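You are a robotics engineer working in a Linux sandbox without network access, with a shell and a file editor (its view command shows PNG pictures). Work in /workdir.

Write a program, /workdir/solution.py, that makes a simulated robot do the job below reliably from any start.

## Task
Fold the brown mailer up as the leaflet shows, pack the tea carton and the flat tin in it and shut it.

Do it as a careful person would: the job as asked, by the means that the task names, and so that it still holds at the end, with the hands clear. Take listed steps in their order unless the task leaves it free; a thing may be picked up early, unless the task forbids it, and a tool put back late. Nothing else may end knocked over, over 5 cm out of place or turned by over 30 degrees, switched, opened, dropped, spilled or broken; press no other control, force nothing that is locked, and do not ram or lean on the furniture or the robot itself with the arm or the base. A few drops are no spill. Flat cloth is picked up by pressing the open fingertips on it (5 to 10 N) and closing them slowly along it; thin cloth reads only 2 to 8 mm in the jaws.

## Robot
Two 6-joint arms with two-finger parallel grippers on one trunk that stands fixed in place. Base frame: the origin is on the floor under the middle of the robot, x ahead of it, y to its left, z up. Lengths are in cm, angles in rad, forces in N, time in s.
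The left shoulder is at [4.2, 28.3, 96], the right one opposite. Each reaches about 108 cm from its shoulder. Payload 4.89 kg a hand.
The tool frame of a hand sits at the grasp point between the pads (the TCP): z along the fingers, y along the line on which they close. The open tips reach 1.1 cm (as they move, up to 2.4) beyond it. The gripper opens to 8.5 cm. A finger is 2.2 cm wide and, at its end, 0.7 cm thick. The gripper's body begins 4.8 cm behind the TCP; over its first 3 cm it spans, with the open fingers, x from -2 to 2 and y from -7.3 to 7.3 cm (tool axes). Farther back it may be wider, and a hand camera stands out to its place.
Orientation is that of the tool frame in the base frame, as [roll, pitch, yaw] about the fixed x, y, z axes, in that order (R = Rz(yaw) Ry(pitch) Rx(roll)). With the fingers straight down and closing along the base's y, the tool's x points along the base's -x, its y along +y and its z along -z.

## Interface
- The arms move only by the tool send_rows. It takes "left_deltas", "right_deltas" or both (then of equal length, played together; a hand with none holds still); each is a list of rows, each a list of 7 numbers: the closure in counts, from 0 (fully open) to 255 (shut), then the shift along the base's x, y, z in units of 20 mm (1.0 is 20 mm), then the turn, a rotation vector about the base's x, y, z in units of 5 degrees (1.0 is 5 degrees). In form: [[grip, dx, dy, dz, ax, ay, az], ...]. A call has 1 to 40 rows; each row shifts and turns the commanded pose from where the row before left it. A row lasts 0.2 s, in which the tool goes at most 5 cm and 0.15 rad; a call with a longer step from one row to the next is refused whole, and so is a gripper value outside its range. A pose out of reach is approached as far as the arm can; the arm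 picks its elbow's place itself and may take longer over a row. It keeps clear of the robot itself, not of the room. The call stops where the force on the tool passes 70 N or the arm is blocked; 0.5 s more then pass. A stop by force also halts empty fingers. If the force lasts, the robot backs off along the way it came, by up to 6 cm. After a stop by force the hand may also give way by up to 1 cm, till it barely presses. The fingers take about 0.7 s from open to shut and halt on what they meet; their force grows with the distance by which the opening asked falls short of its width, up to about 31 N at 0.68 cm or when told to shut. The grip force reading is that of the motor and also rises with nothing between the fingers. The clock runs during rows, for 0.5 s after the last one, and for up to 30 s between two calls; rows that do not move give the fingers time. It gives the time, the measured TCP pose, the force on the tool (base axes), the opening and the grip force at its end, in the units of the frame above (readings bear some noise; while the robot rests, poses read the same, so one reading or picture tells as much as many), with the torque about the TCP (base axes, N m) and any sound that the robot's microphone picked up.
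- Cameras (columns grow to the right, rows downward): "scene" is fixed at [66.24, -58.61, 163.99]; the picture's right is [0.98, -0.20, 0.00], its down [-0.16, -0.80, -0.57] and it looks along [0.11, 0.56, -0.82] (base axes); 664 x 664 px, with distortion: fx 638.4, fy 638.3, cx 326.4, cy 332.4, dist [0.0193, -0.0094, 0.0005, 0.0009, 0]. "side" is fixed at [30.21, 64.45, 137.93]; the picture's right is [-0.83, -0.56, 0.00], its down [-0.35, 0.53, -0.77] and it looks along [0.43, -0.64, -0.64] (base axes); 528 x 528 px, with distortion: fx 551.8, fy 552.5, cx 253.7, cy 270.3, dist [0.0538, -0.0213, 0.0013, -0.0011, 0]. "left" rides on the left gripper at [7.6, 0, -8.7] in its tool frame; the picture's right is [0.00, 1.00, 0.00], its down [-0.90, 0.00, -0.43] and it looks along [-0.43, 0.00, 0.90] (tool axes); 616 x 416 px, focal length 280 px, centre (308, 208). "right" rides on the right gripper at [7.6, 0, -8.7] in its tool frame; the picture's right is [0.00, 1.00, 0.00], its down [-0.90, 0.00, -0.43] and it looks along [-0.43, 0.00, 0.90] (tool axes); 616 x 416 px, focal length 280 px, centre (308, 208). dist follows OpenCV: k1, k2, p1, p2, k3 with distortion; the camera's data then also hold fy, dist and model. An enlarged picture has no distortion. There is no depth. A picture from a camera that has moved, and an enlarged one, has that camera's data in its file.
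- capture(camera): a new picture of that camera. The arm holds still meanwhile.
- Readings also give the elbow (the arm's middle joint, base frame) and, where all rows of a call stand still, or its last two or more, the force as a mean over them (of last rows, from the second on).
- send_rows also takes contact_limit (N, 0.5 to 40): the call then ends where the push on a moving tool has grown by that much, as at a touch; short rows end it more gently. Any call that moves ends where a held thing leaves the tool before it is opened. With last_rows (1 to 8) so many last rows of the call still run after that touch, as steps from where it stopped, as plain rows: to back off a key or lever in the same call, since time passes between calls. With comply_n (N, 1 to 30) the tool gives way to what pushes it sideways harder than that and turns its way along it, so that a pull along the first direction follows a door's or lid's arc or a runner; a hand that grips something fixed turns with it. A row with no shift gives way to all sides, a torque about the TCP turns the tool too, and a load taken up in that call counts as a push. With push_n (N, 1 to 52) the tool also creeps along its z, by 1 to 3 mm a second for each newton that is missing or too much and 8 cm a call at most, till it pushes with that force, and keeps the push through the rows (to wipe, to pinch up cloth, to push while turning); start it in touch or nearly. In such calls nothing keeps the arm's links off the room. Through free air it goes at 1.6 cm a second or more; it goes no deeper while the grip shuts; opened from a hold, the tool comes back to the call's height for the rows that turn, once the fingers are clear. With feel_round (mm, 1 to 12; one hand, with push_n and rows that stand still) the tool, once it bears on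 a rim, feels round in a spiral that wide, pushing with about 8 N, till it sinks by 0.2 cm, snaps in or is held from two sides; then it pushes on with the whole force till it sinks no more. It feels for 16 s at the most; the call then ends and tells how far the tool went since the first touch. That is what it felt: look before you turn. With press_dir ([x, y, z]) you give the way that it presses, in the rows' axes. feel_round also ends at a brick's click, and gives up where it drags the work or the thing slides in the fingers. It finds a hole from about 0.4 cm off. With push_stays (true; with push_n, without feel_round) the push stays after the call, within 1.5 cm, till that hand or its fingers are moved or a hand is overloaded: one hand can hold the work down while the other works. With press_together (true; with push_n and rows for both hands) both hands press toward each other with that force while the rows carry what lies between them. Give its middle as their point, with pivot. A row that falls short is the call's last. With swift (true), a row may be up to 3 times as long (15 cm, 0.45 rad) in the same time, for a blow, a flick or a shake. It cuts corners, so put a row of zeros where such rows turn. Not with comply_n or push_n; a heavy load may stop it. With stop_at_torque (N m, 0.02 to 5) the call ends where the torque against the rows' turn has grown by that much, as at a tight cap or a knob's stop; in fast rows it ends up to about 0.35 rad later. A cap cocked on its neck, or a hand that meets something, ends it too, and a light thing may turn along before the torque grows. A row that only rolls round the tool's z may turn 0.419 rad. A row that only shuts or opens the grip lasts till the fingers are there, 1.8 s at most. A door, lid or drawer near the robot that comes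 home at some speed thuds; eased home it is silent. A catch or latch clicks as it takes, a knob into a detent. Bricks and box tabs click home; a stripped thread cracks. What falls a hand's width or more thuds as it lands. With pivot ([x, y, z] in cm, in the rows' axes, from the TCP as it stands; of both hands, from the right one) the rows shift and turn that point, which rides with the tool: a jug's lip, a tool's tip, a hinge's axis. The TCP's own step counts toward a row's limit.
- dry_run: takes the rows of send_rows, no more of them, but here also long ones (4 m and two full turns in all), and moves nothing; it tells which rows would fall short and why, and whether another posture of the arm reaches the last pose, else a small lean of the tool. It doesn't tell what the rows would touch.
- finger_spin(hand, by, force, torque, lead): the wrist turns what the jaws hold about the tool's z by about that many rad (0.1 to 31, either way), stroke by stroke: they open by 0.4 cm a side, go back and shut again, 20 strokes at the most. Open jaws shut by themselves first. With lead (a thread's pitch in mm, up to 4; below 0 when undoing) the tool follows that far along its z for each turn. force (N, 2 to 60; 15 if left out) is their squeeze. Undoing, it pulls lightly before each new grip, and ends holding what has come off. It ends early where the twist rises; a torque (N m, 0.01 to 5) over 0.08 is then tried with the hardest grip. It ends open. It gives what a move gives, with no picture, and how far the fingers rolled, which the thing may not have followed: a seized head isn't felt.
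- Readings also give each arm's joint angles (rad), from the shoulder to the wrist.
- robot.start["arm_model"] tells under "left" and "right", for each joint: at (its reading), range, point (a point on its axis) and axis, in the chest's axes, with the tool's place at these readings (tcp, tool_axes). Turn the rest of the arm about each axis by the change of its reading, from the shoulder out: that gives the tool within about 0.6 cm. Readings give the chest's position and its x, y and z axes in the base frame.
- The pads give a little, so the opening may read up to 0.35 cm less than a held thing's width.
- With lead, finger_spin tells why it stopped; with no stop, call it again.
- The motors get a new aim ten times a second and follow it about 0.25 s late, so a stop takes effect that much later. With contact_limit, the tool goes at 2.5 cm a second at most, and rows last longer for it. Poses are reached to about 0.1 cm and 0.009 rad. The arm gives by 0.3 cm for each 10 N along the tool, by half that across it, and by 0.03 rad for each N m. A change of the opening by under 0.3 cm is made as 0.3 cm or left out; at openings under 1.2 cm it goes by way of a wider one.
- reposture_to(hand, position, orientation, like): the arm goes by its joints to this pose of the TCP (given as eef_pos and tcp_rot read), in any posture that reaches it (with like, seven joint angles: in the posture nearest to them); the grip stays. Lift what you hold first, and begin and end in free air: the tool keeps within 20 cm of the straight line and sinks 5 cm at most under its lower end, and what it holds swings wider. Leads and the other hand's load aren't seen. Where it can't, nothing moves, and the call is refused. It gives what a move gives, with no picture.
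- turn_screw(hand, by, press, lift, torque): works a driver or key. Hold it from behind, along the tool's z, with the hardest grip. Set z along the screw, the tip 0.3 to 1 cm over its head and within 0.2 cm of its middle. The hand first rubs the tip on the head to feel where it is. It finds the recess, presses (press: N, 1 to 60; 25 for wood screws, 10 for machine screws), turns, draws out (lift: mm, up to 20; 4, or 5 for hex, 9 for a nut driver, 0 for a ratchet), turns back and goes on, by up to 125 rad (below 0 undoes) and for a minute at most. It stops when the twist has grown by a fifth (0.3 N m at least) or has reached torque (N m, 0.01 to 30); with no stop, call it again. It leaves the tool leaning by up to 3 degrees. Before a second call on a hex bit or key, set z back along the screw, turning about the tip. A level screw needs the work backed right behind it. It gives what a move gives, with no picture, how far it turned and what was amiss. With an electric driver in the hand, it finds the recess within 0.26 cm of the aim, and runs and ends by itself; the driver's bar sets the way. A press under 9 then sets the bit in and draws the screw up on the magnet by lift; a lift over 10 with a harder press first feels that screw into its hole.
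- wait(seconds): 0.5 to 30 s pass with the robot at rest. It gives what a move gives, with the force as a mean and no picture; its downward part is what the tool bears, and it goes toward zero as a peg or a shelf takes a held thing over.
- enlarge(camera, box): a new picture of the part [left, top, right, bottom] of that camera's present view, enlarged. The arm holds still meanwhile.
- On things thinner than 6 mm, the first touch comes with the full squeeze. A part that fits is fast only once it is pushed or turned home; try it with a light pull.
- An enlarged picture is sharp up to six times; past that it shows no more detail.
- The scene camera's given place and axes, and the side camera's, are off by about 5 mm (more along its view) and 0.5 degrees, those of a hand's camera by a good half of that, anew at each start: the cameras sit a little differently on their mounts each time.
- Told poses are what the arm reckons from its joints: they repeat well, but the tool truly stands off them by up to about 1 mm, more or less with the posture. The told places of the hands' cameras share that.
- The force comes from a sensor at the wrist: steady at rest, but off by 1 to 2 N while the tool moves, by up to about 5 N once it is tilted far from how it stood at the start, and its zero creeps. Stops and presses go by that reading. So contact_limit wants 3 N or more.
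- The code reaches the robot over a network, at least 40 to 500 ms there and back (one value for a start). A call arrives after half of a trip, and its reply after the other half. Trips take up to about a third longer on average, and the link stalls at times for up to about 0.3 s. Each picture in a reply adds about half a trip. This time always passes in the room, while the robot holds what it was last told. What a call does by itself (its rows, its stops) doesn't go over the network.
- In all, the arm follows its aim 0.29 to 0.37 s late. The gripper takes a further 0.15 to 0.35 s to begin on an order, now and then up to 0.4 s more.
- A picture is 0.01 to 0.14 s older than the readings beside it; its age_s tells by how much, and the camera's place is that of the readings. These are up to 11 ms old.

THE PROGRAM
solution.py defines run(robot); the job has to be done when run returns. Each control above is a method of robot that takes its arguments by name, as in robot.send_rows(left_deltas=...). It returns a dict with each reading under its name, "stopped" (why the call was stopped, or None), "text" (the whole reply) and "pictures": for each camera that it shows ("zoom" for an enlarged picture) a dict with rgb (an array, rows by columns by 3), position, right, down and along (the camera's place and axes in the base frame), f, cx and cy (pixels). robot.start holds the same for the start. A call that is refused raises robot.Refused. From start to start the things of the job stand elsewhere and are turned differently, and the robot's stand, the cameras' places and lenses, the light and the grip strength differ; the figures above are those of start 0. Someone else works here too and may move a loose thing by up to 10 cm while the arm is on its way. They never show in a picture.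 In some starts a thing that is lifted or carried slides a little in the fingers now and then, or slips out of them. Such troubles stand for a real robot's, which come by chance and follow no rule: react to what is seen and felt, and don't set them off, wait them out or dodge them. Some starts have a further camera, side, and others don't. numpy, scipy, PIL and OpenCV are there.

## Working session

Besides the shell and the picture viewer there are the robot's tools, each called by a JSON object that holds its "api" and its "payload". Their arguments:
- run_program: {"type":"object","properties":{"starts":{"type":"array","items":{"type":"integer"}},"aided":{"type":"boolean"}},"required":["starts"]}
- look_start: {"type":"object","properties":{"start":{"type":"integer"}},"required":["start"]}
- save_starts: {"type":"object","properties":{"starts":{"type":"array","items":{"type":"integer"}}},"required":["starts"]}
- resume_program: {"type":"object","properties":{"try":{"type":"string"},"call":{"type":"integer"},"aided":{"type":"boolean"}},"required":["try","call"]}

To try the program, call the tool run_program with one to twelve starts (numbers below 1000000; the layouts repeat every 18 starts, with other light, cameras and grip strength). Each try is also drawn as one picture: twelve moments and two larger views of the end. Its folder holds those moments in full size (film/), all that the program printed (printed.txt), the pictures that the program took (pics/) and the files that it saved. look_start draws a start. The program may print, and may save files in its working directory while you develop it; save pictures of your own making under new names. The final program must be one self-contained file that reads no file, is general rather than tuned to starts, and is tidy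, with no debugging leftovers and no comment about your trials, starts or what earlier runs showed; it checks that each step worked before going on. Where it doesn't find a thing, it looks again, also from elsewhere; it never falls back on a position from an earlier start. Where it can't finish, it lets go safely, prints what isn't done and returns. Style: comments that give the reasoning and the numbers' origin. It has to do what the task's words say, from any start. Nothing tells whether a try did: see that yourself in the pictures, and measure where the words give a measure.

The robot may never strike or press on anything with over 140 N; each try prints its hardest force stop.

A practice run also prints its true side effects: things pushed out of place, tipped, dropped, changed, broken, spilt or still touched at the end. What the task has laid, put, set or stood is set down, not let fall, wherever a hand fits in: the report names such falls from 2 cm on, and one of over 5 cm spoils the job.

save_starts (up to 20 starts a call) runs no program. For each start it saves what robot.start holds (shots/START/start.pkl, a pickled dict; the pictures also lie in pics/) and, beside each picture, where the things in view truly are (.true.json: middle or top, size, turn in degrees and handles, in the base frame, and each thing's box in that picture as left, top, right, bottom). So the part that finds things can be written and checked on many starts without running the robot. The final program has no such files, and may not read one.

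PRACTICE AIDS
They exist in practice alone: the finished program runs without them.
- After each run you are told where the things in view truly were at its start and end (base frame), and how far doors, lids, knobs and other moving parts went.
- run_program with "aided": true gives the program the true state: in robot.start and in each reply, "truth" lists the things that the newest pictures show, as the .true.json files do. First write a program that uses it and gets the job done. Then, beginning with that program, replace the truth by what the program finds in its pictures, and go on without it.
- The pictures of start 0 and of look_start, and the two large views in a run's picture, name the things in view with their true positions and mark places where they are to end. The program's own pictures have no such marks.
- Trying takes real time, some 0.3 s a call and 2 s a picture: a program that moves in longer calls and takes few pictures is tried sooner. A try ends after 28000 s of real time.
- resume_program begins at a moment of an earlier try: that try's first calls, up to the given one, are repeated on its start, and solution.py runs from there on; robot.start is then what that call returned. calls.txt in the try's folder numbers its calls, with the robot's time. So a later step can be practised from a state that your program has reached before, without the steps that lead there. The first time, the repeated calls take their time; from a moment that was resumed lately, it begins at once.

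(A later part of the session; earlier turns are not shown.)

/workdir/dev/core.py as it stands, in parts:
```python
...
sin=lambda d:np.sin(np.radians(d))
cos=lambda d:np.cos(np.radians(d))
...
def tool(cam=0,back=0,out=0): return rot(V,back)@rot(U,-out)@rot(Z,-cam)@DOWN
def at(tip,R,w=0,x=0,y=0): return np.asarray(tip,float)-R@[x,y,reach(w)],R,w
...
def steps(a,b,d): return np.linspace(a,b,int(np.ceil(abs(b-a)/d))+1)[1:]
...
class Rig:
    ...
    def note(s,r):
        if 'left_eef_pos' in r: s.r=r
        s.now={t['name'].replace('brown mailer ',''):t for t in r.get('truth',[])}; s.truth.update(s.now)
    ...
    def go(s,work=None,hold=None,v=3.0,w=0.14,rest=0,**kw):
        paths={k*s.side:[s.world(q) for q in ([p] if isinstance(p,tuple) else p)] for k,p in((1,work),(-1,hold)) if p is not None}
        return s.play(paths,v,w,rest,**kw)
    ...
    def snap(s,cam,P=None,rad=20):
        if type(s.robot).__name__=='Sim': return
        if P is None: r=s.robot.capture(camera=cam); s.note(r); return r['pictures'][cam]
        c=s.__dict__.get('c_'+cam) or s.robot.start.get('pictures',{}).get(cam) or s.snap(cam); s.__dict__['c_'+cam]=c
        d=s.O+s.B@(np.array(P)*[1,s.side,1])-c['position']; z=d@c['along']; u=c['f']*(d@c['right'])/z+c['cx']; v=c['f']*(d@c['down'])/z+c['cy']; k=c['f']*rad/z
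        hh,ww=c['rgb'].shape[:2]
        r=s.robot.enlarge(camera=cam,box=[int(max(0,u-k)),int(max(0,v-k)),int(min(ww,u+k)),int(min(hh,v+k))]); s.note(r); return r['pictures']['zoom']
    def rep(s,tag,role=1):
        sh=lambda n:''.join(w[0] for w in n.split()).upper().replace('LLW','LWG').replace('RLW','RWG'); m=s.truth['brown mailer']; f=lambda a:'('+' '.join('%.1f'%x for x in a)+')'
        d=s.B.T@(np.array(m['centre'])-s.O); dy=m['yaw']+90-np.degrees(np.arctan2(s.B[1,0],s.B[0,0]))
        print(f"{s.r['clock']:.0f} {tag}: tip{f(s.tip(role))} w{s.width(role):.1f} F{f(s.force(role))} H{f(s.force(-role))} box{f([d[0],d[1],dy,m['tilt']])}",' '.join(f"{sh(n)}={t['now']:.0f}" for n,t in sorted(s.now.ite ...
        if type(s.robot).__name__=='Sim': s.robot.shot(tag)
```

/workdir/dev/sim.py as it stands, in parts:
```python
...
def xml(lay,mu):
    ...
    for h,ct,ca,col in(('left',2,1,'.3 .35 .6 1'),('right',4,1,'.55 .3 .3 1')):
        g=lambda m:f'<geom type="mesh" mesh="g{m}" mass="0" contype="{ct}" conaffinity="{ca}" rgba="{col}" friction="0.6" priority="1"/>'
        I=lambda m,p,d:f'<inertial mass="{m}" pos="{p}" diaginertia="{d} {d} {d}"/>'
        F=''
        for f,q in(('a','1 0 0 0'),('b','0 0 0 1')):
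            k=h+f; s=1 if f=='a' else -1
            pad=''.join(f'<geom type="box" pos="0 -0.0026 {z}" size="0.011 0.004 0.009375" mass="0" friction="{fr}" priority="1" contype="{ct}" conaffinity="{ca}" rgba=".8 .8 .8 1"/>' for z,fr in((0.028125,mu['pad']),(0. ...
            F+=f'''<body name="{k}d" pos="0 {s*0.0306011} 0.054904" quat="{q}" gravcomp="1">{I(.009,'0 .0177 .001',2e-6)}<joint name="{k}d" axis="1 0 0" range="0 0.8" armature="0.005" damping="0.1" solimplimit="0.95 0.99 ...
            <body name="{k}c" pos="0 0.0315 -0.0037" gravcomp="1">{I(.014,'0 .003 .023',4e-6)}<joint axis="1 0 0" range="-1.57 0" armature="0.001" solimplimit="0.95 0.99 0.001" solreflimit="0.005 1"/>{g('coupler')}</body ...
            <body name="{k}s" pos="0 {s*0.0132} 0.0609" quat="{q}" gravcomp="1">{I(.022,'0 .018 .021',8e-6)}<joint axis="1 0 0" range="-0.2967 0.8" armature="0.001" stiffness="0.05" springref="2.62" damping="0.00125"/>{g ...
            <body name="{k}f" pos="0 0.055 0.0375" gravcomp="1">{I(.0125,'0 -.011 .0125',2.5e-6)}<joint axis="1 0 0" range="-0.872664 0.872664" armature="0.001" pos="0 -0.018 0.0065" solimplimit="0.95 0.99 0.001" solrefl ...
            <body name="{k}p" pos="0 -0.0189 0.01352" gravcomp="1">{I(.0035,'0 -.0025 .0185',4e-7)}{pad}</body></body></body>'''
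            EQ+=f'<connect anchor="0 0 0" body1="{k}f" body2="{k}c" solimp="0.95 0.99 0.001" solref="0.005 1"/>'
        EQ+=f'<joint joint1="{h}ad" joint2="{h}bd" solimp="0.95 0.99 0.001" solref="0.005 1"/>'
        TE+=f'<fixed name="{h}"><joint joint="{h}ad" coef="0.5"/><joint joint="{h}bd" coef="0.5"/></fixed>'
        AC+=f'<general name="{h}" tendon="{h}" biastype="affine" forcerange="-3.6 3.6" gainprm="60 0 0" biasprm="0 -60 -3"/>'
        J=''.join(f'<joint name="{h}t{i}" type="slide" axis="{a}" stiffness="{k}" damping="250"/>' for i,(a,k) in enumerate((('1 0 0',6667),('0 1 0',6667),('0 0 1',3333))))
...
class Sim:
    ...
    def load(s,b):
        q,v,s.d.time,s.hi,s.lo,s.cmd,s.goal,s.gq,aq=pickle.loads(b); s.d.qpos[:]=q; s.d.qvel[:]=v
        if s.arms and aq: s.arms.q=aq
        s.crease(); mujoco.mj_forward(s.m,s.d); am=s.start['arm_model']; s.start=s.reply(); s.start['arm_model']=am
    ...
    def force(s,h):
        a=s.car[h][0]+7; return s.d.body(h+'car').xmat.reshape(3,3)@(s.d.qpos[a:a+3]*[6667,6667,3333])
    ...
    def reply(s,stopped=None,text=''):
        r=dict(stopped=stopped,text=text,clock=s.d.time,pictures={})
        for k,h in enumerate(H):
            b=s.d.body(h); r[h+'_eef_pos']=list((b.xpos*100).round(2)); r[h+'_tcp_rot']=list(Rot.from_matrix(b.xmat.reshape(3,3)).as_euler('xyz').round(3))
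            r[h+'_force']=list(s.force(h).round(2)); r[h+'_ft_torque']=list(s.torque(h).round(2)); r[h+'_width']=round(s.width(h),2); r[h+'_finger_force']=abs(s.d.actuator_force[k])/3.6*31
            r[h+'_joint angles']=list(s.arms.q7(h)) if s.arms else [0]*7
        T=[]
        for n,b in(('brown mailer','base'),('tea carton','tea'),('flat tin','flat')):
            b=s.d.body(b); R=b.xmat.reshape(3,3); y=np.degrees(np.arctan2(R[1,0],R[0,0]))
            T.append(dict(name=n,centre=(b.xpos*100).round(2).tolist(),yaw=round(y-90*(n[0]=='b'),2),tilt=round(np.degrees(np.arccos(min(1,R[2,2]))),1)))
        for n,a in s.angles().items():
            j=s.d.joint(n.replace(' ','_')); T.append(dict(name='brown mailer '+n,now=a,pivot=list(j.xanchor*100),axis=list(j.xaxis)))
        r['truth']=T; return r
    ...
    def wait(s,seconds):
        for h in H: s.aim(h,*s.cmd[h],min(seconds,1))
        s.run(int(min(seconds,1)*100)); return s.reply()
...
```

```bash
cd /workdir; cat dev/st1.py; cat dev/e7.py; cat dev/go.py
```

```text
def preload(g,pose,d,want=6):
    """pose(k): k cm further along d"""
    f0=g.force(); k=.15
    for i in range(6):
        g.go(pose(k),v=.6); f=-(g.force()-f0)@d
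        if f>want-1.5: break
        k+=min(.4,(want-f)*.06)
    return k,f
Rh=tool(cam=-90,out=-25); PH=lambda v,z:at((0,v,z),Rh,8.5,1.1)
def side_pre(g):
    # inner wall folded over on the pinned outer wall
    R=tool(cam=90); x=-1.1; P=PH
    g.go(at((0,23,10),R,0,x),v=4.5)
    g.go(hold=[P(9.8,10),P(9.8,1.2)],v=4.5); g.go(hold=P(9.8,-.2),v=.7)
    g.go([at((0,22.6,1),R,0,x),at((0,22.6,.05),R,0,x)],v=2)
    k,f=preload(g,lambda k:at((0,22-k,.05),R,0,x),-V); g.rep('preload')
    def arc(a,r,out=0,dz=0): return at((0,15.5+r*cos(a),.05+r*sin(a)+dz),tool(cam=90,out=out),0,x)
    g.go([arc(a,6.5-k) for a in steps(0,50,8)],v=.8); g.rep('lifted')
    g.go([arc(45,7.5),arc(3,7.5)],v=2); g.rep('released')
    g.go([arc(a,r,o) for a,r,o in((4,6,20),(15,5.3,30),(35,4.8,30),(60,4.5,25),(80,4.5,15),(95,4.5,10))],v=1.5); g.rep('up')
    g.go(arc(40,5,20)); g.go(hold=[P(9.8,1),P(3,1)]); g.go(hold=P(3,-.2),v=.7); g.rep('moved')
    g.go([arc(70,4.8,10),arc(95,4.8,0)],v=1.5)
    for a,r,dz in((110,4.8,0),(130,4.8,.3),(150,4.8,.6),(165,4.8,.7),(178,4.8,.7)):
        g.go(arc(a,r,0,dz),v=1.5); g.rep('over %d'%a)
    g.go([arc(150,4.6,0,.6),arc(120,5),arc(90,5),arc(70,6)],v=2); g.rep('set')
def side_root(g):
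    # pinch the standing inner wall, lift the outer wall by it
    R=lambda o:tool(out=o)
    def P(a,w,o=0,up=0): return at(np.array([0,9.09+6.3*cos(a),.15+6.3*sin(a)])+np.array([0,sin(o),cos(o)])*(3+up),R(o),w)
    g.go([at((0,19,11),tool(cam=90)),P(0,4,0,6)],hold=[PH(3,1),PH(-2,1),PH(-2,-.2)],v=3); g.go(P(0,4)); g.go(P(0,0),rest=4); g.rep('pinched')
    g.go([P(a,0,-a*.15) for a in steps(0,60,10)],v=1.5); g.rep('root 60')
    g.go([P(a,0,a*.3) for a in steps(60,28,10)],v=1.5); g.go(P(28,5,8),rest=4); g.go(P(28,5,8,5)); g.rep('root set')
def side_roll(g):
    def P(v,z,w,o): return at((0,v,z),tool(out=o),w,0,w/2)   # outer pad's inner tip edge
    g.go([P(19,13,8.5,20),P(17.5,6,8.5,30),P(15.5,2,8.5,40)]); g.rep('under')
    for a in ((13.5,3.2,8.5,40),(12,3.8,8.5,35),(10.5,4.2,8.5,35),(9.3,4.5,8.5,30),(9.3,4.5,5.5,30),(9.3,4.5,4.5,10),(9.3,3.5,4,0),(9.3,3,2.5,0),(9.3,3,1.5,0),(9.3,3,.9,0)):
        g.go(P(*a),v=1,rest=2); g.rep(str(a))
    g.go(P(9.3,2.6,.9,0),v=.5); g.rep('down'); g.go(at((0,8.75,4),tool(),4),rest=3); g.rep('open')
def run(robot):
    g=Rig(robot); side_pre(g); g.snap('side',(0,12,4),12)
    def arc(a,r,out=0,dz=0): return at((0,15.5+r*cos(a),.05+r*sin(a)+dz),tool(cam=90,out=out),0,-1.1)
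    g.go([arc(a,4.8,0,dz) for a,dz in((95,0),(110,0),(130,.3),(150,.6),(165,.7),(178,.7))],v=2); g.rep('again'); g.note(robot.wait(seconds=10)); g.rep('held')
    g.go([arc(150,4.6,0,.6),arc(120,5),arc(90,5),arc(70,6)],v=2); g.rep('set2'); g.snap('side',(0,12,4),12); g.rep('snap')
    side_root(g); side_roll(g); g.snap('side',(0,9,4),12); g.rep('snap')
    g.go(at((0,20,18),tool(),8.5),hold=PH(-2,3))
    for w in (8.5,5):
        for z in (1,.1,-.2,-.5,-.8,1):
            g.go(hold=at((0,-2,z),Rh,w,1.1),v=1,rest=2); g.rep('press %.1f'%z,-1)
            if z==-.8: g.snap('left')
"""python go.py stagesfile 'code' [from=state] [to=state] [n=11] [view=az,el,rad;...] key=value..."""
import sys,os; from sim import *
import sim
a=dict(x.split('=',1) for x in sys.argv[3:]); G={}
for f in ['core.py']+sys.argv[1].split(','): exec(compile(open(f).read(),f,'exec'),G)
views=[eval(v) for v in a.pop('view','-40,25,18').split(';')]; fr=a.pop('from',None); to=a.pop('to',None); out=a.pop('out','a'); cols=int(a.pop('cols',5)); con=a.pop('con',None); ang=a.pop('ang',None); px=int(a.pop('px',330)); every=float(a.pop('every',0))
s=Sim(**{k:eval(v) for k,v in a.items()}); ims=[]
if fr: s.load(open(f'out/{fr}.st','rb').read())
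if ang:
    for k,(now,hi) in eval(ang).items():
        for i,n in enumerate(s.names):
            if n.endswith(k): s.d.qpos[s.qa[i]]=np.radians(now); s.hi[i]=np.radians(hi)
    s.crease(); s.run(50); am=s.start['arm_model']; s.start=s.reply(); s.start['arm_model']=am
def shot(tag):
    if con: print('     ',{k:v for k,v in s.contacts(.3).items() if not k.startswith('world')})
    if not every: ims.extend(s.draw(*v,n=px,label=tag) for v in views)
last=[s.d.time]
def watch(s):
    if s.d.time-last[0]>every: last[0]=s.d.time; ims.extend(s.draw(*v,n=px,label='%.1f'%s.d.time) for v in views)
if every: s.watch=watch
s.shot=shot; G['g']=G['Rig'](s); G['sim']=s; t=time.time()
try: exec(sys.argv[2],G)
finally:
    if ims: sheet(ims,f'out/{out}.png',cols)
print('real %.0f s, sim %.0f s, max force %.0f'%(time.time()-t,s.d.time,s.maxf))
if to: open(f'out/{to}.st','wb').write(s.save())
```

View /workdir/pics/leaflet.png

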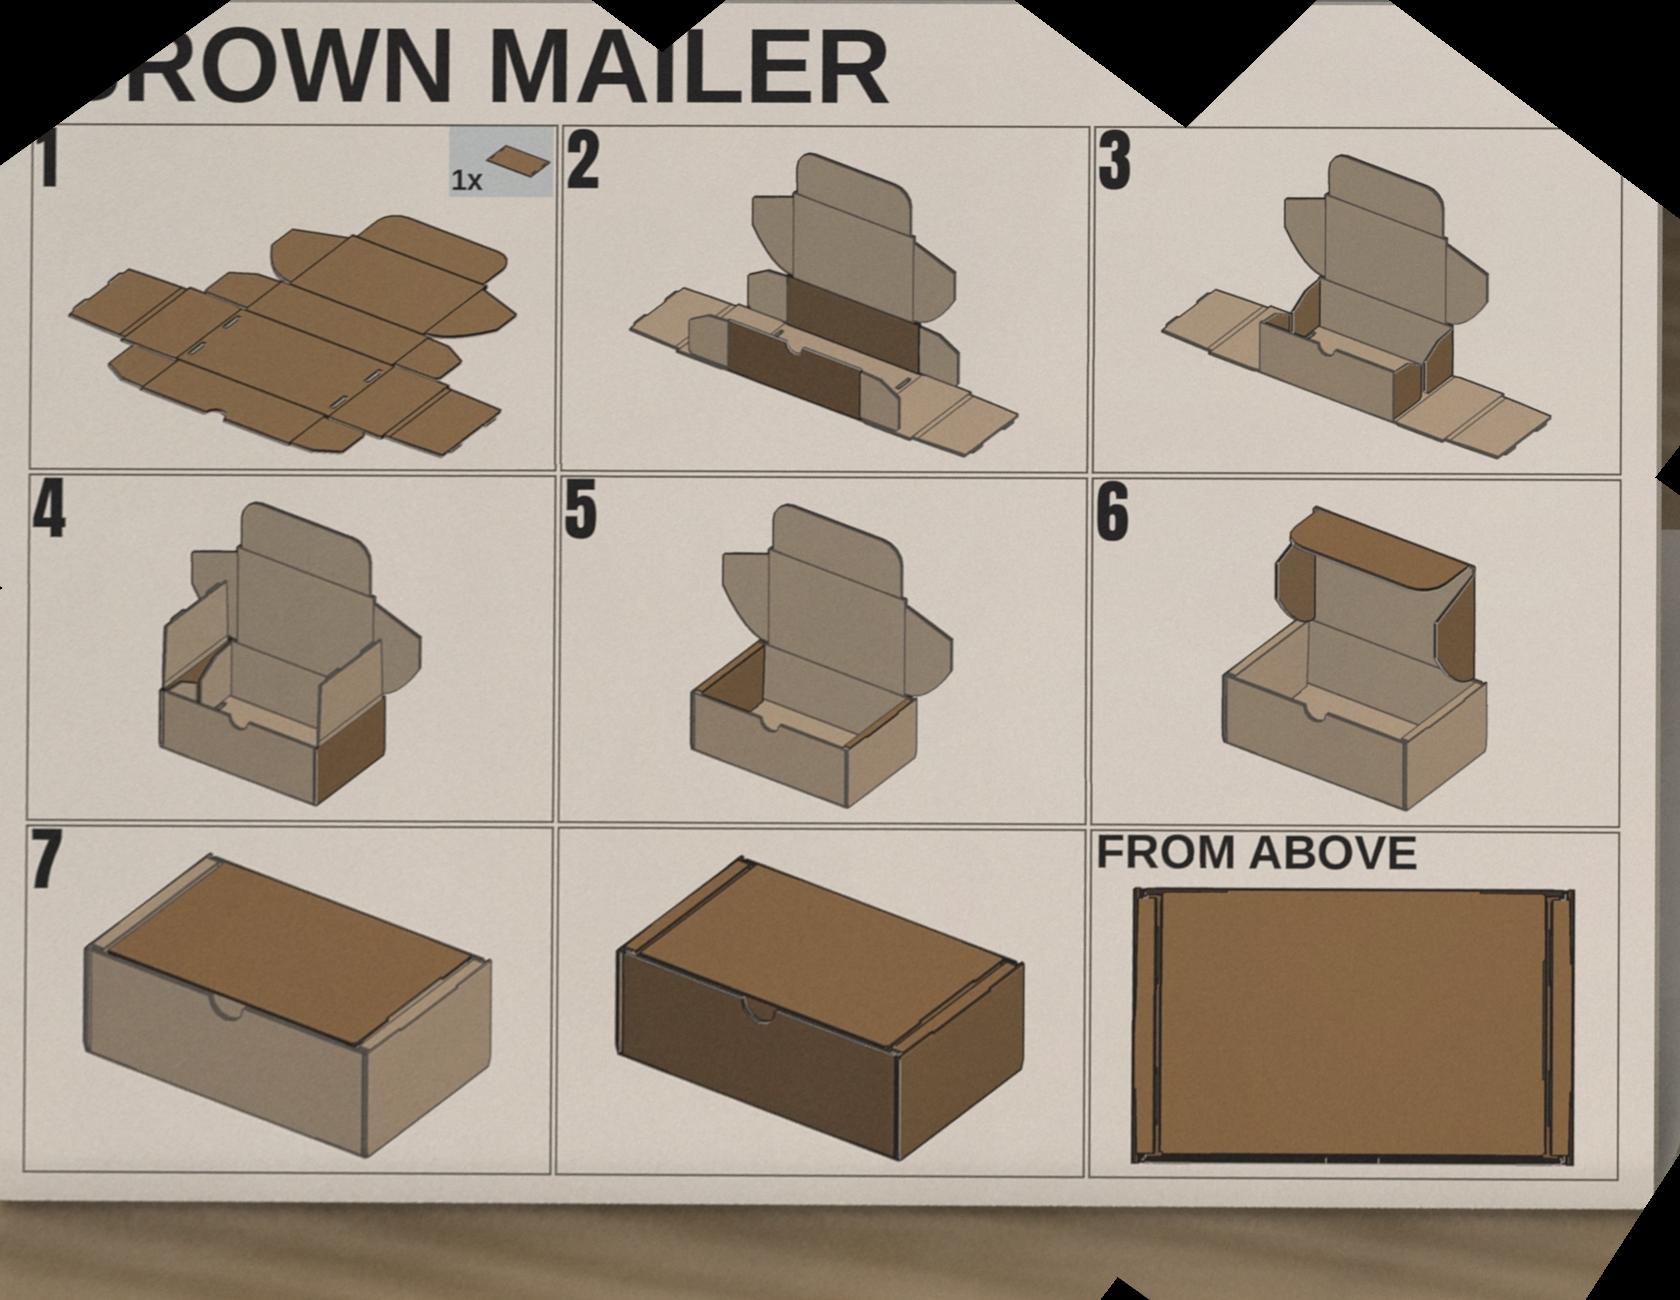

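```bash
cd /workdir/dev; cat arms.py; python -c "
import pickle,glob,json
for n in range(18):
    T={}
    for f in glob.glob(f'../shots/{n}/pics/*.true.json'):
        for t in json.load(open(f))['things']: T[t['name']]=t
    m=T['brown mailer']; s=pickle.load(open(f'../shots/{n}/start.pkl','rb'))
    print(n,m['centre'],round(m['yaw']+90,1),list(s['pictures']), [ (k[:3],T[k]['centre'][:2],T[k]['yaw']) for k in ('tea carton','flat tin') if k in T])
"; cat ../runs/012_start11/printed.txt | head -30
```

```text
"""UR5e kinematics from arm_model, with rough capsules."""
import numpy as np
from scipy.spatial.transform import Rotation as Rot
H=('left','right'); J=[0,1,3,4,5,6]
def rodr(a,t):
    K=np.array([[0,-a[2],a[1]],[a[2],0,-a[0]],[-a[1],a[0],0]]); return np.eye(3)+np.sin(t)*K+(1-np.cos(t))*K@K
def segdist(A,B):
    t=np.linspace(0,1,9)[:,None]; P=A[0]+t*(A[1]-A[0]); d=B[1]-B[0]; k=np.clip((P-B[0])@d/(d@d+1e-9),0,1)[:,None]
    return np.linalg.norm(P-B[0]-k*d,axis=1).min()-A[2]-B[2]
class Arms:
    def __init__(s,st):
        s.M={}; s.q={}; s.least={}
        for h in H:
            m=st['arm_model'][h]; ax=np.array(m['axis'])[J]; ax/=np.linalg.norm(ax,axis=1)[:,None]
            s.M[h]=dict(at=np.array(m['at'])[J],rng=np.array(m['range'])[J],pt=np.array(m['point'])[J]+[0,0,96],ax=ax,tcp=np.array(m['tcp'])+[0,0,96],R=Rot.from_matrix(np.array(m['tool_axes']).T).as_matrix()); s.q[h]=s.M[h]['at'].copy()
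    def q7(s,h): return np.insert(s.q[h],2,0).round(3)
    def fk(s,h,q):
        m=s.M[h]; R=np.eye(3); t=np.zeros(3); P=[];A=[]
        for i in range(6):
            p=R@m['pt'][i]+t; a=R@m['ax'][i]; P.append(p); A.append(a); Q=rodr(a,q[i]-m['at'][i]); R=Q@R; t=Q@(t-p)+p
        return R@m['tcp']+t,R@m['R'],np.array(P),np.array(A)
    def ik(s,h,p,R,q):
        for i in range(30):
            c,Rc,P,A=s.fk(h,q); e=np.r_[(p-c)/30,Rot.from_matrix(R@Rc.T).as_rotvec()]
            if np.abs(e).max()<3e-4: return q,True
            Jm=np.r_[np.cross(A,c-P).T/30,A.T]; d=np.linalg.solve(Jm.T@Jm+1e-4*np.eye(6),Jm.T@e); q=q+d*min(1,.4/np.abs(d).max())
        return q,False
    def caps(s,h,q,w=8.5):
        c,R,P,A=s.fk(h,q); n=P[1]-P[0]; n/=np.linalg.norm(n); T=lambda *x:c+R@np.array(x); d=P[5]-P[4]; d/=np.linalg.norm(d)
        k=P[4]-P[3]; k/=np.linalg.norm(k); y=5.8+w*.1
        return dict(upper=(P[1],P[2]+n*13.1,6),elbow=(P[2]-n*2,P[2]+n*15,6),fore=(P[2],P[3],4.5),w1=(P[3]-k*2,P[4],4.2),w2=(P[4]-d*2.5,P[5],4.2),w3=(P[5]-R[:,2]*2.5,T(0,0,-11.5),4.0),
            link=(T(0,-y+1.2,-6.5),T(0,y-1.2,-6.5),2.0),fa=(T(0,w/2+.5,1),T(0,y-1.2,-6),1.3),fb=(T(0,-w/2-.5,1),T(0,-y+1.2,-6),1.3),cam=(T(-3.5,0,-10.2),T(8,0,-10.2),2.2))
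    def step(s,poses,w):
        out=[]; C={}
        for h in H:
            q,ok=s.ik(h,*poses[h],s.q[h]); r=s.M[h]['rng']
            if not ok: out.append((h+' reach',q.round(2)))
            for i in np.where((q<r[:,0]+.03)|(q>r[:,1]-.03))[0]: out.append((f'{h} limit {i}',q.round(2)))
            if abs(np.sin(q[4]))<.25: out.append((h+' singular',q.round(2)))
            s.q[h]=q; C[h]=c=s.caps(h,q,w[h])
            for k in('w1','w2','w3','cam','fore'):
                if min(c[k][0][2],c[k][1][2])-c[k][2]<74.5: out.append((f'{h} {k} table',))
            for a in('upper','fore','elbow'):
                for b in('w3','cam','link'):
                    if segdist(c[b],c[a])<1: out.append((f'{h} self {a} {b}',))
        for a,A in C['left'].items():
            for b,B in C['right'].items():
                if np.linalg.norm(A[0]+A[1]-B[0]-B[1])<90:
                    d=min(segdist(A,B),segdist(B,A)) if np.linalg.norm(A[0]+A[1]-B[0]-B[1])<60 else segdist(A,B)
                    if d<1.5: out.append((f'near {a} {b}',round(d,1)))
        return out
0 [70.8, -8.4, 74.1] -28.0 ['scene', 'right', 'left', 'side'] [('tea', [76.5, 32.1], 114.0), ('fla', [72.8, -36.4], -150.0)]
1 [55.7, 5.3, 74.1] -14.0 ['scene', 'right', 'left', 'side'] [('tea', [60.6, 34.9], 41.0), ('fla', [60.0, -30.8], 139.0)]
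2 [38.3, -9.6, 74.1] -40.0 ['scene', 'right', 'left', 'side'] [('tea', [42.1, 27.8], 133.0), ('fla', [36.6, -34.6], -169.0)]
3 [37.3, -9.6, 74.1] -3.0 ['scene', 'right', 'left', 'side'] [('tea', [41.3, 24.7], 154.0), ('fla', [42.5, -42.5], -111.0)]
4 [54.2, 1.5, 74.1] -18.0 ['scene', 'right', 'left', 'side'] [('tea', [56.0, 32.1], -52.0), ('fla', [56.4, -32.9], -126.0)]
5 [37.6, -1.0, 74.1] 28.0 ['scene', 'right', 'left', 'side'] [('tea', [37.8, 32.9], 33.0), ('fla', [42.1, -40.8], 17.0)]
6 [55.0, -3.1, 74.1] 16.0 ['scene', 'right', 'left', 'side'] [('tea', [54.0, 31.9], -70.0), ('fla', [55.7, -34.0], 18.0)]
7 [37.8, 2.3, 74.1] -33.0 ['scene', 'right', 'left', 'side'] [('tea', [41.7, 30.8], -50.0), ('fla', [39.9, -29.5], -163.0)]
8 [59.3, -0.6, 74.1] 21.0 ['scene', 'right', 'left', 'side'] [('tea', [58.1, 31.5], -64.0), ('fla', [62.0, -36.5], 155.0)]
9 [34.8, -1.6, 74.1] 32.0 ['scene', 'right', 'left', 'side'] [('tea', [34.4, 35.1], -79.0), ('fla', [37.5, -28.0], 96.0)]
10 [44.9, -6.5, 74.1] 27.0 ['scene', 'right', 'left', 'side'] [('tea', [42.6, 29.5], -48.0), ('fla', [47.2, -34.6], -121.0)]
11 [58.9, -9.8, 74.1] 7.0 ['scene', 'right', 'left', 'side'] [('tea', [68.1, 33.9], 32.0), ('fla', [63.4, -38.1], 90.0)]
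12 [34.8, 2.5, 74.1] 15.0 ['scene', 'right', 'left', 'side'] [('tea', [39.2, 34.6], -67.0), ('fla', [36.4, -29.6], -66.0)]
13 [37.8, -13.1, 74.1] -23.0 ['scene', 'right', 'left', 'side'] [('tea', [37.0, 27.4], -23.0), ('fla', [43.2, -38.3], 48.0)]
14 [60.4, -0.8, 74.1] -35.0 ['scene', 'right', 'left', 'side'] [('tea', [62.3, 36.8], -163.0), ('fla', [63.2, -33.3], 107.0)]
15 [60.3, -3.0, 74.1] -9.0 ['scene', 'right', 'left', 'side'] [('tea', [66.2, 34.7], -158.0), ('fla', [62.1, -36.2], 176.0)]
16 [35.0, -14.7, 74.1] -27.0 ['scene', 'right', 'left', 'side'] [('tea', [36.0, 18.4], -174.0), ('fla', [36.7, -38.4], -74.0)]
17 [39.4, -8.7, 74.1] -4.0 ['scene', 'right', 'left', 'side'] [('tea', [40.4, 21.2], -5.0), ('fla', [43.0, -38.4], -167.0)]
11 preload: tip(-0.0 23.2 0.1) w0.0 F(-0.3 8.0 3.5) H(-1.5 -2.2 9.5) box(0.1 -0.0 -0.2 0.0) 
13 lifted: tip(-0.0 20.7 4.9) w0.0 F(0.1 0.4 0.0) H(-1.2 -3.6 9.8) box(0.1 -0.1 -0.2 0.0) 
15 released: tip(0.0 24.1 0.4) w0.0 F(0.2 -0.0 0.1) H(-1.3 -3.6 9.9) box(0.1 -0.1 -0.2 0.0) 
18 up: tip(-0.0 16.2 4.4) w0.0 F(0.0 0.4 0.2) H(-0.9 -2.5 9.6) box(0.1 -0.1 -0.2 0.0) 
22 moved: tip(-0.0 20.3 2.9) w0.0 F(0.0 -0.6 0.1) H(-3.1 0.3 11.2) box(0.1 -0.1 -0.2 0.0) 
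24 over 110: tip(-0.0 14.9 4.5) w0.0 F(-0.2 0.2 0.5) H(-2.6 0.4 10.9) box(0.1 -0.1 -0.2 0.0) 
26 over 130: tip(-0.0 13.5 4.0) w0.0 F(-0.2 0.1 0.4) H(-3.0 0.3 11.1) box(0.1 -0.1 -0.2 0.0) 
26 over 150: tip(-0.1 12.4 3.0) w0.0 F(-0.1 0.2 0.2) H(-2.5 0.4 10.9) box(0.1 -0.1 -0.2 0.0) 
27 over 165: tip(-0.1 11.9 2.0) w0.0 F(-0.1 0.4 0.5) H(-2.4 0.2 10.7) box(0.1 -0.1 -0.2 0.0) 
28 over 178: tip(-0.1 11.8 0.9) w0.0 F(0.0 0.0 0.4) H(-2.6 0.2 11.2) box(0.1 -0.1 -0.2 0.0) 
31 set: tip(-0.0 18.6 5.7) w0.0 F(-0.3 -0.5 -0.2) H(-2.8 -0.3 11.0) box(0.1 -0.1 -0.2 0.0) 
33 again: tip(-0.1 11.8 0.9) w0.0 F(-0.2 0.0 0.2) H(-2.7 0.2 10.9) box(0.1 -0.1 -0.2 0.0) 
44 held: tip(-0.0 11.8 0.9) w0.0 F(-0.3 0.2 0.1) H(-2.6 0.4 10.7) box(0.1 -0.1 -0.2 0.0) 
46 set2: tip(-0.1 18.6 5.7) w0.0 F(-0.4 -0.3 -0.1) H(-2.2 0.6 10.4) box(0.1 -0.1 -0.2 0.0) 
46 snap: tip(-0.1 18.6 5.7) w0.0 F(-0.4 -0.3 -0.1) H(-2.2 0.6 10.4) box(0.1 -0.1 -0.2 0.0) 
53 pinched: tip(-0.0 15.3 3.1) w0.0 F(-0.5 -0.3 0.2) H(-2.3 1.6 11.0) box(0.1 -0.1 -0.2 0.0) 
55 root 60: tip(-0.1 11.8 8.6) w0.0 F(-0.5 0.3 -0.1) H(-2.1 2.5 10.4) box(0.1 -0.1 -0.2 0.0) 
60 root set: tip(-0.1 15.7 11.0) w5.0 F(0.1 -0.3 0.1) H(-2.3 1.3 10.9) box(0.1 -0.1 -0.2 0.0) 
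62 under: tip(-0.0 12.2 4.7) w8.5 F(0.6 0.3 -0.2) H(-2.4 1.4 11.1) box(0.1 -0.1 -0.2 0.0) 
64 (13.5, 3.2, 8.5, 40): tip(-0.0 10.2 5.9) w8.5 F(0.5 0.2 -0.6) H(-2.3 1.1 10.9) box(0.1 -0.1 -0.2 0.0) 
65 (12, 3.8, 8.5, 35): tip(-0.0 8.5 6.2) w8.5 F(0.7 0.3 -0.3) H(-1.8 1.3 10.8) box(0.1 -0.1 -0.2 0.0) 
67 (10.5, 4.2, 8.5, 35): tip(-0.0 7.0 6.6) w8.5 F(0.2 0.4 -0.3) H(-2.1 1.1 10.8) box(0.1 -0.1 -0.2 0.0) 
68 (9.3, 4.5, 8.5, 30): tip(-0.0 5.6 6.6) w8.5 F(0.1 0.1 0.1) H(-2.6 1.1 11.0) box(0.1 -0.1 -0.2 0.0) 
70 (9.3, 4.5, 5.5, 30): tip(-0.1 6.9 5.9) w5.5 F(0.2 -0.6 -0.1) H(-1.7 1.3 11.1) box(0.1 -0.1 -0.2 0.0) 
72 (9.3, 4.5, 4.5, 10): tip(-0.0 7.1 4.9) w4.5 F(0.3 -0.0 -0.1) H(-1.9 1.4 11.0) box(0.1 -0.1 -0.2 0.0) 
73 (9.3, 3.5, 4, 0): tip(-0.1 7.3 3.5) w4.0 F(-0.2 0.0 0.3) H(-2.0 1.3 11.1) box(0.1 -0.1 -0.2 0.0) 
74 (9.3, 3, 2.5, 0): tip(-0.0 8.0 3.0) w2.5 F(-0.3 0.0 0.0) H(-2.0 1.5 11.0) box(0.1 -0.1 -0.2 0.0) 
76 (9.3, 3, 1.5, 0): tip(-0.0 8.5 3.0) w1.5 F(-0.2 -0.2 -0.2) H(-2.0 1.6 10.9) box(0.1 -0.1 -0.2 0.0) 
77 (9.3, 3, 0.9, 0): tip(-0.0 8.8 3.0) w1.0 F(-0.1 0.2 0.3) H(-2.1 1.3 11.0) box(0.1 -0.1 -0.2 0.0) 
78 down: tip(-0.1 8.8 2.6) w1.0 F(-0.0 -0.2 0.2) H(-2.0 1.0 11.2) box(0.1 -0.1 -0.2 0.0) 
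```

```bash
cd /workdir/dev; cat > e8.py <<'E'
LAY=[(70.8,-8.4),(55.7,5.3),(38.3,-9.6),(37.3,-9.6),(54.2,1.5),(37.6,-1),(55,-3.1),(37.8,2.3),(59.3,-.6),(34.8,-1.6),(44.9,-6.5),(58.9,-9.8),(34.8,2.5),(37.8,-13.1),(60.4,-.8),(60.3,-3),(35,-14.7),(39.4,-8.7)]
def lay(g): return int(np.argmin(np.linalg.norm(np.array(LAY)-g.O[:2],axis=1)))
def finger(kind,a,r,dz=0,lean=None):
    P=(-5.55-r*cos(a),4.5,r*sin(a)+dz)
    if kind=='x': return at(P,tool(cam=0,back=lean or 0),0,-1.1)
    if kind=='back': return at(P,tool(cam=90,back=lean or 0),0,0,.75)
    if kind=='face': return at(P,tool(cam=90,back=-8 if lean is None else lean),4,0,-2)
def trial(g,kind,z,k,top=10,lean=None):
    if kind=='face': z+=.1
    g.go([finger(kind,0,7,1.2,lean),finger(kind,0,7,z,lean)],v=2); fz=g.force()[2]
    g.go(finger(kind,0,6.25-k,z,lean),v=.5); g.rep(f'{kind} z={z:.2f} k={k} fz0={fz:.1f}')
    g.go([finger(kind,a,6.25-k,z,lean) for a in steps(0,top,5)],v=.5); g.rep('    lifted')
    g.go(finger(kind,top,7.3,z,lean),v=2)
def run(robot):
    g=Rig(robot); n=lay(g); Rh=tool(cam=-90,out=-30,back=10); PH=lambda z:at((3,-4,z),Rh,8.5,1.1)
    Rh=tool(cam=-90,out=-30)
    g.go(finger('back',0,8,14),v=4.5); g.go(hold=[PH(12),PH(1.2)],v=4.5); g.go(hold=PH(-.5),v=.7)
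    if n in(11,15,1):
        for kind in {11:('back','x'),15:('face','back'),1:('x','face')}[n]:
            g.go(finger(kind,0,7.3,2))
            for z,k in((.1,.4),(0,.4),(-.1,.4),(.1,.7),(0,.7),(-.1,.7)): trial(g,kind,z,k)
        g.go(finger('back',0,8,14),hold=PH(5)); return
    for kind in('face','back','x'):
        g.go(finger(kind,0,7.3,2)); trial(g,kind,-.05,.7,45); g.snap('side' if 'side' in robot.start['pictures'] else 'scene',(-5,0,3),14); g.rep('rel')
        if g.truth['front wall']['now']>10: break
    P=lambda a,r,l:finger('x',a,r,0,l)
    g.go([P(20,8,-20),P(2,7.5,-20)]); g.go([P(3,6,-20),P(15,5.3,-25),P(35,5,-25),P(60,5,-20),P(90,5,-5)],v=1.5)
    def Q(a): 
        p,R,w=P(a,5,0); return p+np.array([-.15*sin(a),0,.15-.15*cos(a)]),R,w
    g.go(hold=PH(2)); g.go(Q(60)); PH=lambda z:at((4,-5,z),tool(cam=-90,out=-30),1,1.1)
    plan={6:((125,0),(125,0),(125,5),(125,20),(125,30),(140,0),(140,20)),4:((125,30),(125,30),(150,0),(150,10),(160,0),(160,10)),8:((100,0),(100,10),(100,30),(145,20),(165,10))}[n]
    PH=lambda z:at((.2,-6,z),Rh,8.5,1.1)
    PH=lambda z:at((0,-11,z),Rh,8.5,1.1)
    g.go(hold=[PH(2),PH(1)]); g.go(hold=PH(-.5),v=.7)
    for top,t in plan:
        g.go([Q(a) for a in steps(60,top,12)],v=1.5); g.rep(f'over {top}')
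        if t: g.note(robot.wait(seconds=t)); g.rep(f'held {t}')
        g.go([Q(a) for a in steps(top,45,15)],v=2); g.rep('   set')
    g.note(robot.wait(seconds=15)); g.rep('later')
    g.go(finger('x',0,10,14),hold=PH(5))
E
python - <<'E'
import re
s=open('sim.py').read()
s=s.replace('range="-1.57 0" armature','range="-0.02 0" armature')
s=s.replace("r=dict(stopped=stopped,text=text,clock=s.d.time,pictures={})","r=dict(stopped=stopped,text=text,clock=s.d.time,pictures={})")
open('sim.py','w').write(s)
E
python go.py e8.py 'run(sim)' n=6 view='-60,25,22' 2>&1 | tail -40
```

```text
11 face z=0.05 k=0.7 fz0=1.8: tip(-9.4 4.6 0.4) w4.1 F(-18.1 4.0 -0.0) H(7.1 0.5 27.9) box(0.2 -0.1 -0.8 0.0) 
13     lifted: tip(-7.8 4.5 4.6) w4.1 F(-15.2 1.1 9.8) H(4.6 -0.0 27.7) box(0.3 -0.1 -0.9 0.0) FW=42
14 rel: tip(-8.7 4.5 5.5) w3.9 F(0.0 0.0 -0.0) H(3.7 0.0 27.7) box(0.3 -0.1 -0.9 0.0) FW=18
25 over 125: tip(-3.9 4.5 4.3) w0.0 F(0.0 0.0 -0.0) H(-1.4 3.9 28.5) box(4.8 -1.3 -11.8 0.0) 
27    set: tip(-10.3 4.5 3.6) w0.0 F(0.0 0.0 -0.0) H(-0.6 1.9 28.1) box(4.8 -1.3 -11.7 0.0) 
29 over 125: tip(-3.9 4.5 4.3) w0.0 F(0.0 0.0 -0.0) H(-0.2 0.9 27.8) box(4.8 -1.3 -11.7 0.0) 
31    set: tip(-10.3 4.5 3.6) w0.0 F(0.0 0.0 -0.0) H(-0.1 0.4 27.7) box(4.8 -1.3 -11.7 0.0) 
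33 over 125: tip(-3.9 4.5 4.3) w0.0 F(0.0 0.0 -0.0) H(0.0 0.2 27.6) box(4.8 -1.3 -11.7 0.0) 
34 held 5: tip(-3.9 4.5 4.3) w0.0 F(0.0 0.0 -0.0) H(0.0 -0.1 27.1) box(4.8 -1.3 -11.7 0.0) 
35    set: tip(-10.3 4.5 3.6) w0.0 F(0.0 0.0 -0.0) H(0.0 0.0 27.6) box(4.8 -1.3 -11.7 0.0) 
37 over 125: tip(-3.9 4.5 4.3) w0.0 F(0.0 0.0 -0.0) H(0.1 -0.0 27.6) box(4.8 -1.3 -11.7 0.0) 
38 held 20: tip(-3.9 4.5 4.3) w0.0 F(0.0 0.0 -0.0) H(0.1 -0.2 27.1) box(4.8 -1.3 -11.7 0.0) 
40    set: tip(-10.3 4.5 3.6) w0.0 F(0.0 0.0 -0.0) H(0.1 -0.0 27.6) box(4.9 -1.3 -11.7 0.0) 
42 over 125: tip(-3.9 4.5 4.3) w0.0 F(0.0 0.0 -0.0) H(0.1 -0.0 27.6) box(4.9 -1.3 -11.7 0.0) 
43 held 30: tip(-3.9 4.5 4.3) w0.0 F(0.0 0.0 -0.0) H(0.1 -0.2 27.1) box(4.9 -1.3 -11.7 0.0) 
44    set: tip(-10.3 4.5 3.6) w0.0 F(0.0 0.0 -0.0) H(0.1 -0.0 27.6) box(4.9 -1.3 -11.7 0.0) 
46 over 140: tip(-2.9 4.5 3.5) w0.0 F(0.0 0.0 -0.0) H(0.1 -0.1 27.6) box(4.9 -1.3 -11.7 0.0) 
48    set: tip(-10.3 4.5 3.6) w0.0 F(0.0 0.0 -0.0) H(0.1 -0.1 27.6) box(4.9 -1.3 -11.7 0.0) 
50 over 140: tip(-2.9 4.5 3.5) w0.0 F(0.0 0.0 -0.0) H(0.1 -0.1 27.6) box(4.9 -1.3 -11.7 0.0) 
51 held 20: tip(-2.9 4.5 3.5) w0.0 F(0.0 0.0 -0.0) H(0.1 -0.2 27.1) box(4.9 -1.3 -11.7 0.0) 
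53    set: tip(-10.3 4.5 3.6) w0.0 F(0.0 0.0 -0.0) H(0.1 -0.0 27.6) box(4.9 -1.3 -11.7 0.0) 
54 later: tip(-10.3 4.5 3.6) w0.0 F(0.0 0.0 -0.0) H(0.1 -0.2 27.1) box(4.9 -1.3 -11.7 0.0) 
real 14 s, sim 56 s, max force 33
```

```bash
cd /workdir/dev; python - <<'E'
s=open('e8.py').read()
s=s.replace("trial(g,kind,-.05,.7,45)","trial(g,kind,-.05,.6,55)")
s=s.replace("g.go([P(20,8,-20),P(2,7.5,-20)]); g.go([P(3,6,-20),P(15,5.3,-25)","g.go([finger(kind,55,7.3,2),P(45,10,-20),P(8,7.5,-20)]); g.rep('ready'); g.go([P(9,5.6,-20),P(15,5.3,-25)")
s=s.replace("g.go(hold=PH(2)); g.go(Q(60));","g.go(Q(50)); g.rep('stood'); g.go(hold=PH(2));")
open('e8.py','w').write(s)
E
python go.py e8.py 'run(sim)' n=6 view='-60,25,22' 2>&1 | tail -40
```

```text
11 face z=0.05 k=0.6 fz0=1.8: tip(-9.5 4.6 0.4) w4.1 F(-16.9 3.7 0.0) H(6.0 1.1 28.0) box(0.2 -0.0 -0.7 0.0) 
14     lifted: tip(-7.1 4.5 5.3) w4.1 F(-12.7 0.7 11.6) H(3.6 0.3 27.8) box(0.2 -0.0 -0.8 0.0) FW=52
15 rel: tip(-7.8 4.5 6.3) w3.9 F(0.0 0.0 -0.0) H(2.9 0.3 27.8) box(0.2 -0.0 -0.8 0.0) FW=23
18 ready: tip(-14.0 4.5 0.7) w0.0 F(0.0 0.0 -0.0) H(1.0 0.1 27.8) box(0.2 -0.0 -0.8 0.0) FW=23
22 stood: tip(-10.0 4.5 3.9) w0.0 F(-1.0 0.1 -0.1) H(0.4 0.0 27.7) box(0.2 -0.0 -0.8 0.0) FW=56
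27 over 125: tip(-4.0 4.5 4.5) w0.0 F(-4.2 -0.4 5.2) H(2.6 2.7 28.3) box(1.2 -0.2 -2.4 0.0) FW=109 RFE=-58
28    set: tip(-10.3 4.5 3.6) w0.0 F(0.0 0.0 -0.0) H(1.1 1.4 28.0) box(1.2 -0.2 -2.4 0.0) FW=81 RFE=-34
30 over 125: tip(-4.0 4.5 4.5) w0.0 F(-4.3 -0.4 4.9) H(0.8 0.5 27.7) box(1.2 -0.2 -2.4 0.0) FW=109 RFE=-57
32    set: tip(-10.3 4.5 3.6) w0.0 F(0.0 0.0 -0.0) H(0.2 0.2 27.7) box(1.2 -0.2 -2.5 0.0) FW=81 RFE=-34
34 over 125: tip(-4.0 4.5 4.5) w0.0 F(-4.2 -0.4 4.8) H(0.3 -0.1 27.6) box(1.2 -0.2 -2.5 0.0) FW=109 RFE=-57
35 held 5: tip(-4.0 4.5 4.4) w0.0 F(-4.2 -0.0 3.5) H(0.4 -0.5 27.1) box(1.2 -0.2 -2.5 0.0) FW=109 RFE=-57
37    set: tip(-10.3 4.5 3.6) w0.0 F(0.0 0.0 -0.0) H(0.0 -0.2 27.6) box(1.2 -0.2 -2.6 0.0) FW=81 RFE=-34
39 over 125: tip(-4.0 4.5 4.5) w0.0 F(-4.2 -0.4 4.8) H(0.2 -0.3 27.5) box(1.2 -0.2 -2.6 0.0) FW=108 RFE=-57
39 held 20: tip(-4.0 4.5 4.4) w0.0 F(-4.2 -0.0 3.4) H(0.3 -0.6 27.0) box(1.2 -0.2 -2.6 0.0) FW=108 RFE=-56
41    set: tip(-10.3 4.5 3.6) w0.0 F(0.0 0.0 -0.0) H(0.0 -0.2 27.5) box(1.2 -0.2 -2.7 0.0) FW=80 RFE=-34
43 over 125: tip(-4.0 4.5 4.5) w0.0 F(-4.2 -0.4 4.8) H(0.2 -0.4 27.5) box(1.2 -0.2 -2.7 0.0) FW=108 RFE=-56
44 held 30: tip(-4.0 4.5 4.4) w0.0 F(-4.2 -0.0 3.4) H(0.3 -0.6 27.0) box(1.2 -0.2 -2.7 0.0) FW=108 RFE=-56
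46    set: tip(-10.3 4.5 3.6) w0.0 F(0.0 0.0 -0.0) H(0.0 -0.3 27.5) box(1.2 -0.2 -2.8 0.0) FW=80 RFE=-34
48 over 140: tip(-3.0 4.5 3.7) w0.0 F(-3.1 -0.5 6.6) H(0.3 -0.5 27.5) box(1.2 -0.2 -2.8 0.0) FW=124 RFE=-62
50    set: tip(-10.3 4.5 3.6) w0.0 F(0.0 0.0 -0.0) H(-0.0 -0.3 27.5) box(1.3 -0.2 -2.8 0.0) FW=80 RFE=-33
52 over 140: tip(-3.0 4.5 3.7) w0.0 F(-3.2 -0.4 6.2) H(0.2 -0.5 27.5) box(1.3 -0.2 -2.8 0.0) FW=124 RFE=-62
53 held 20: tip(-3.0 4.5 3.6) w0.0 F(-3.7 -0.1 4.9) H(0.4 -0.8 27.0) box(1.3 -0.2 -2.9 0.0) FW=124 RFE=-62
55    set: tip(-10.3 4.5 3.6) w0.0 F(0.0 0.0 -0.0) H(0.0 -0.3 27.5) box(1.3 -0.2 -2.9 0.0) FW=80 RFE=-33
56 later: tip(-10.3 4.5 3.6) w0.0 F(0.0 0.0 -0.0) H(-0.1 -0.4 27.1) box(1.3 -0.2 -2.9 0.0) FW=80 RFE=-33
real 14 s, sim 57 s, max force 33
```

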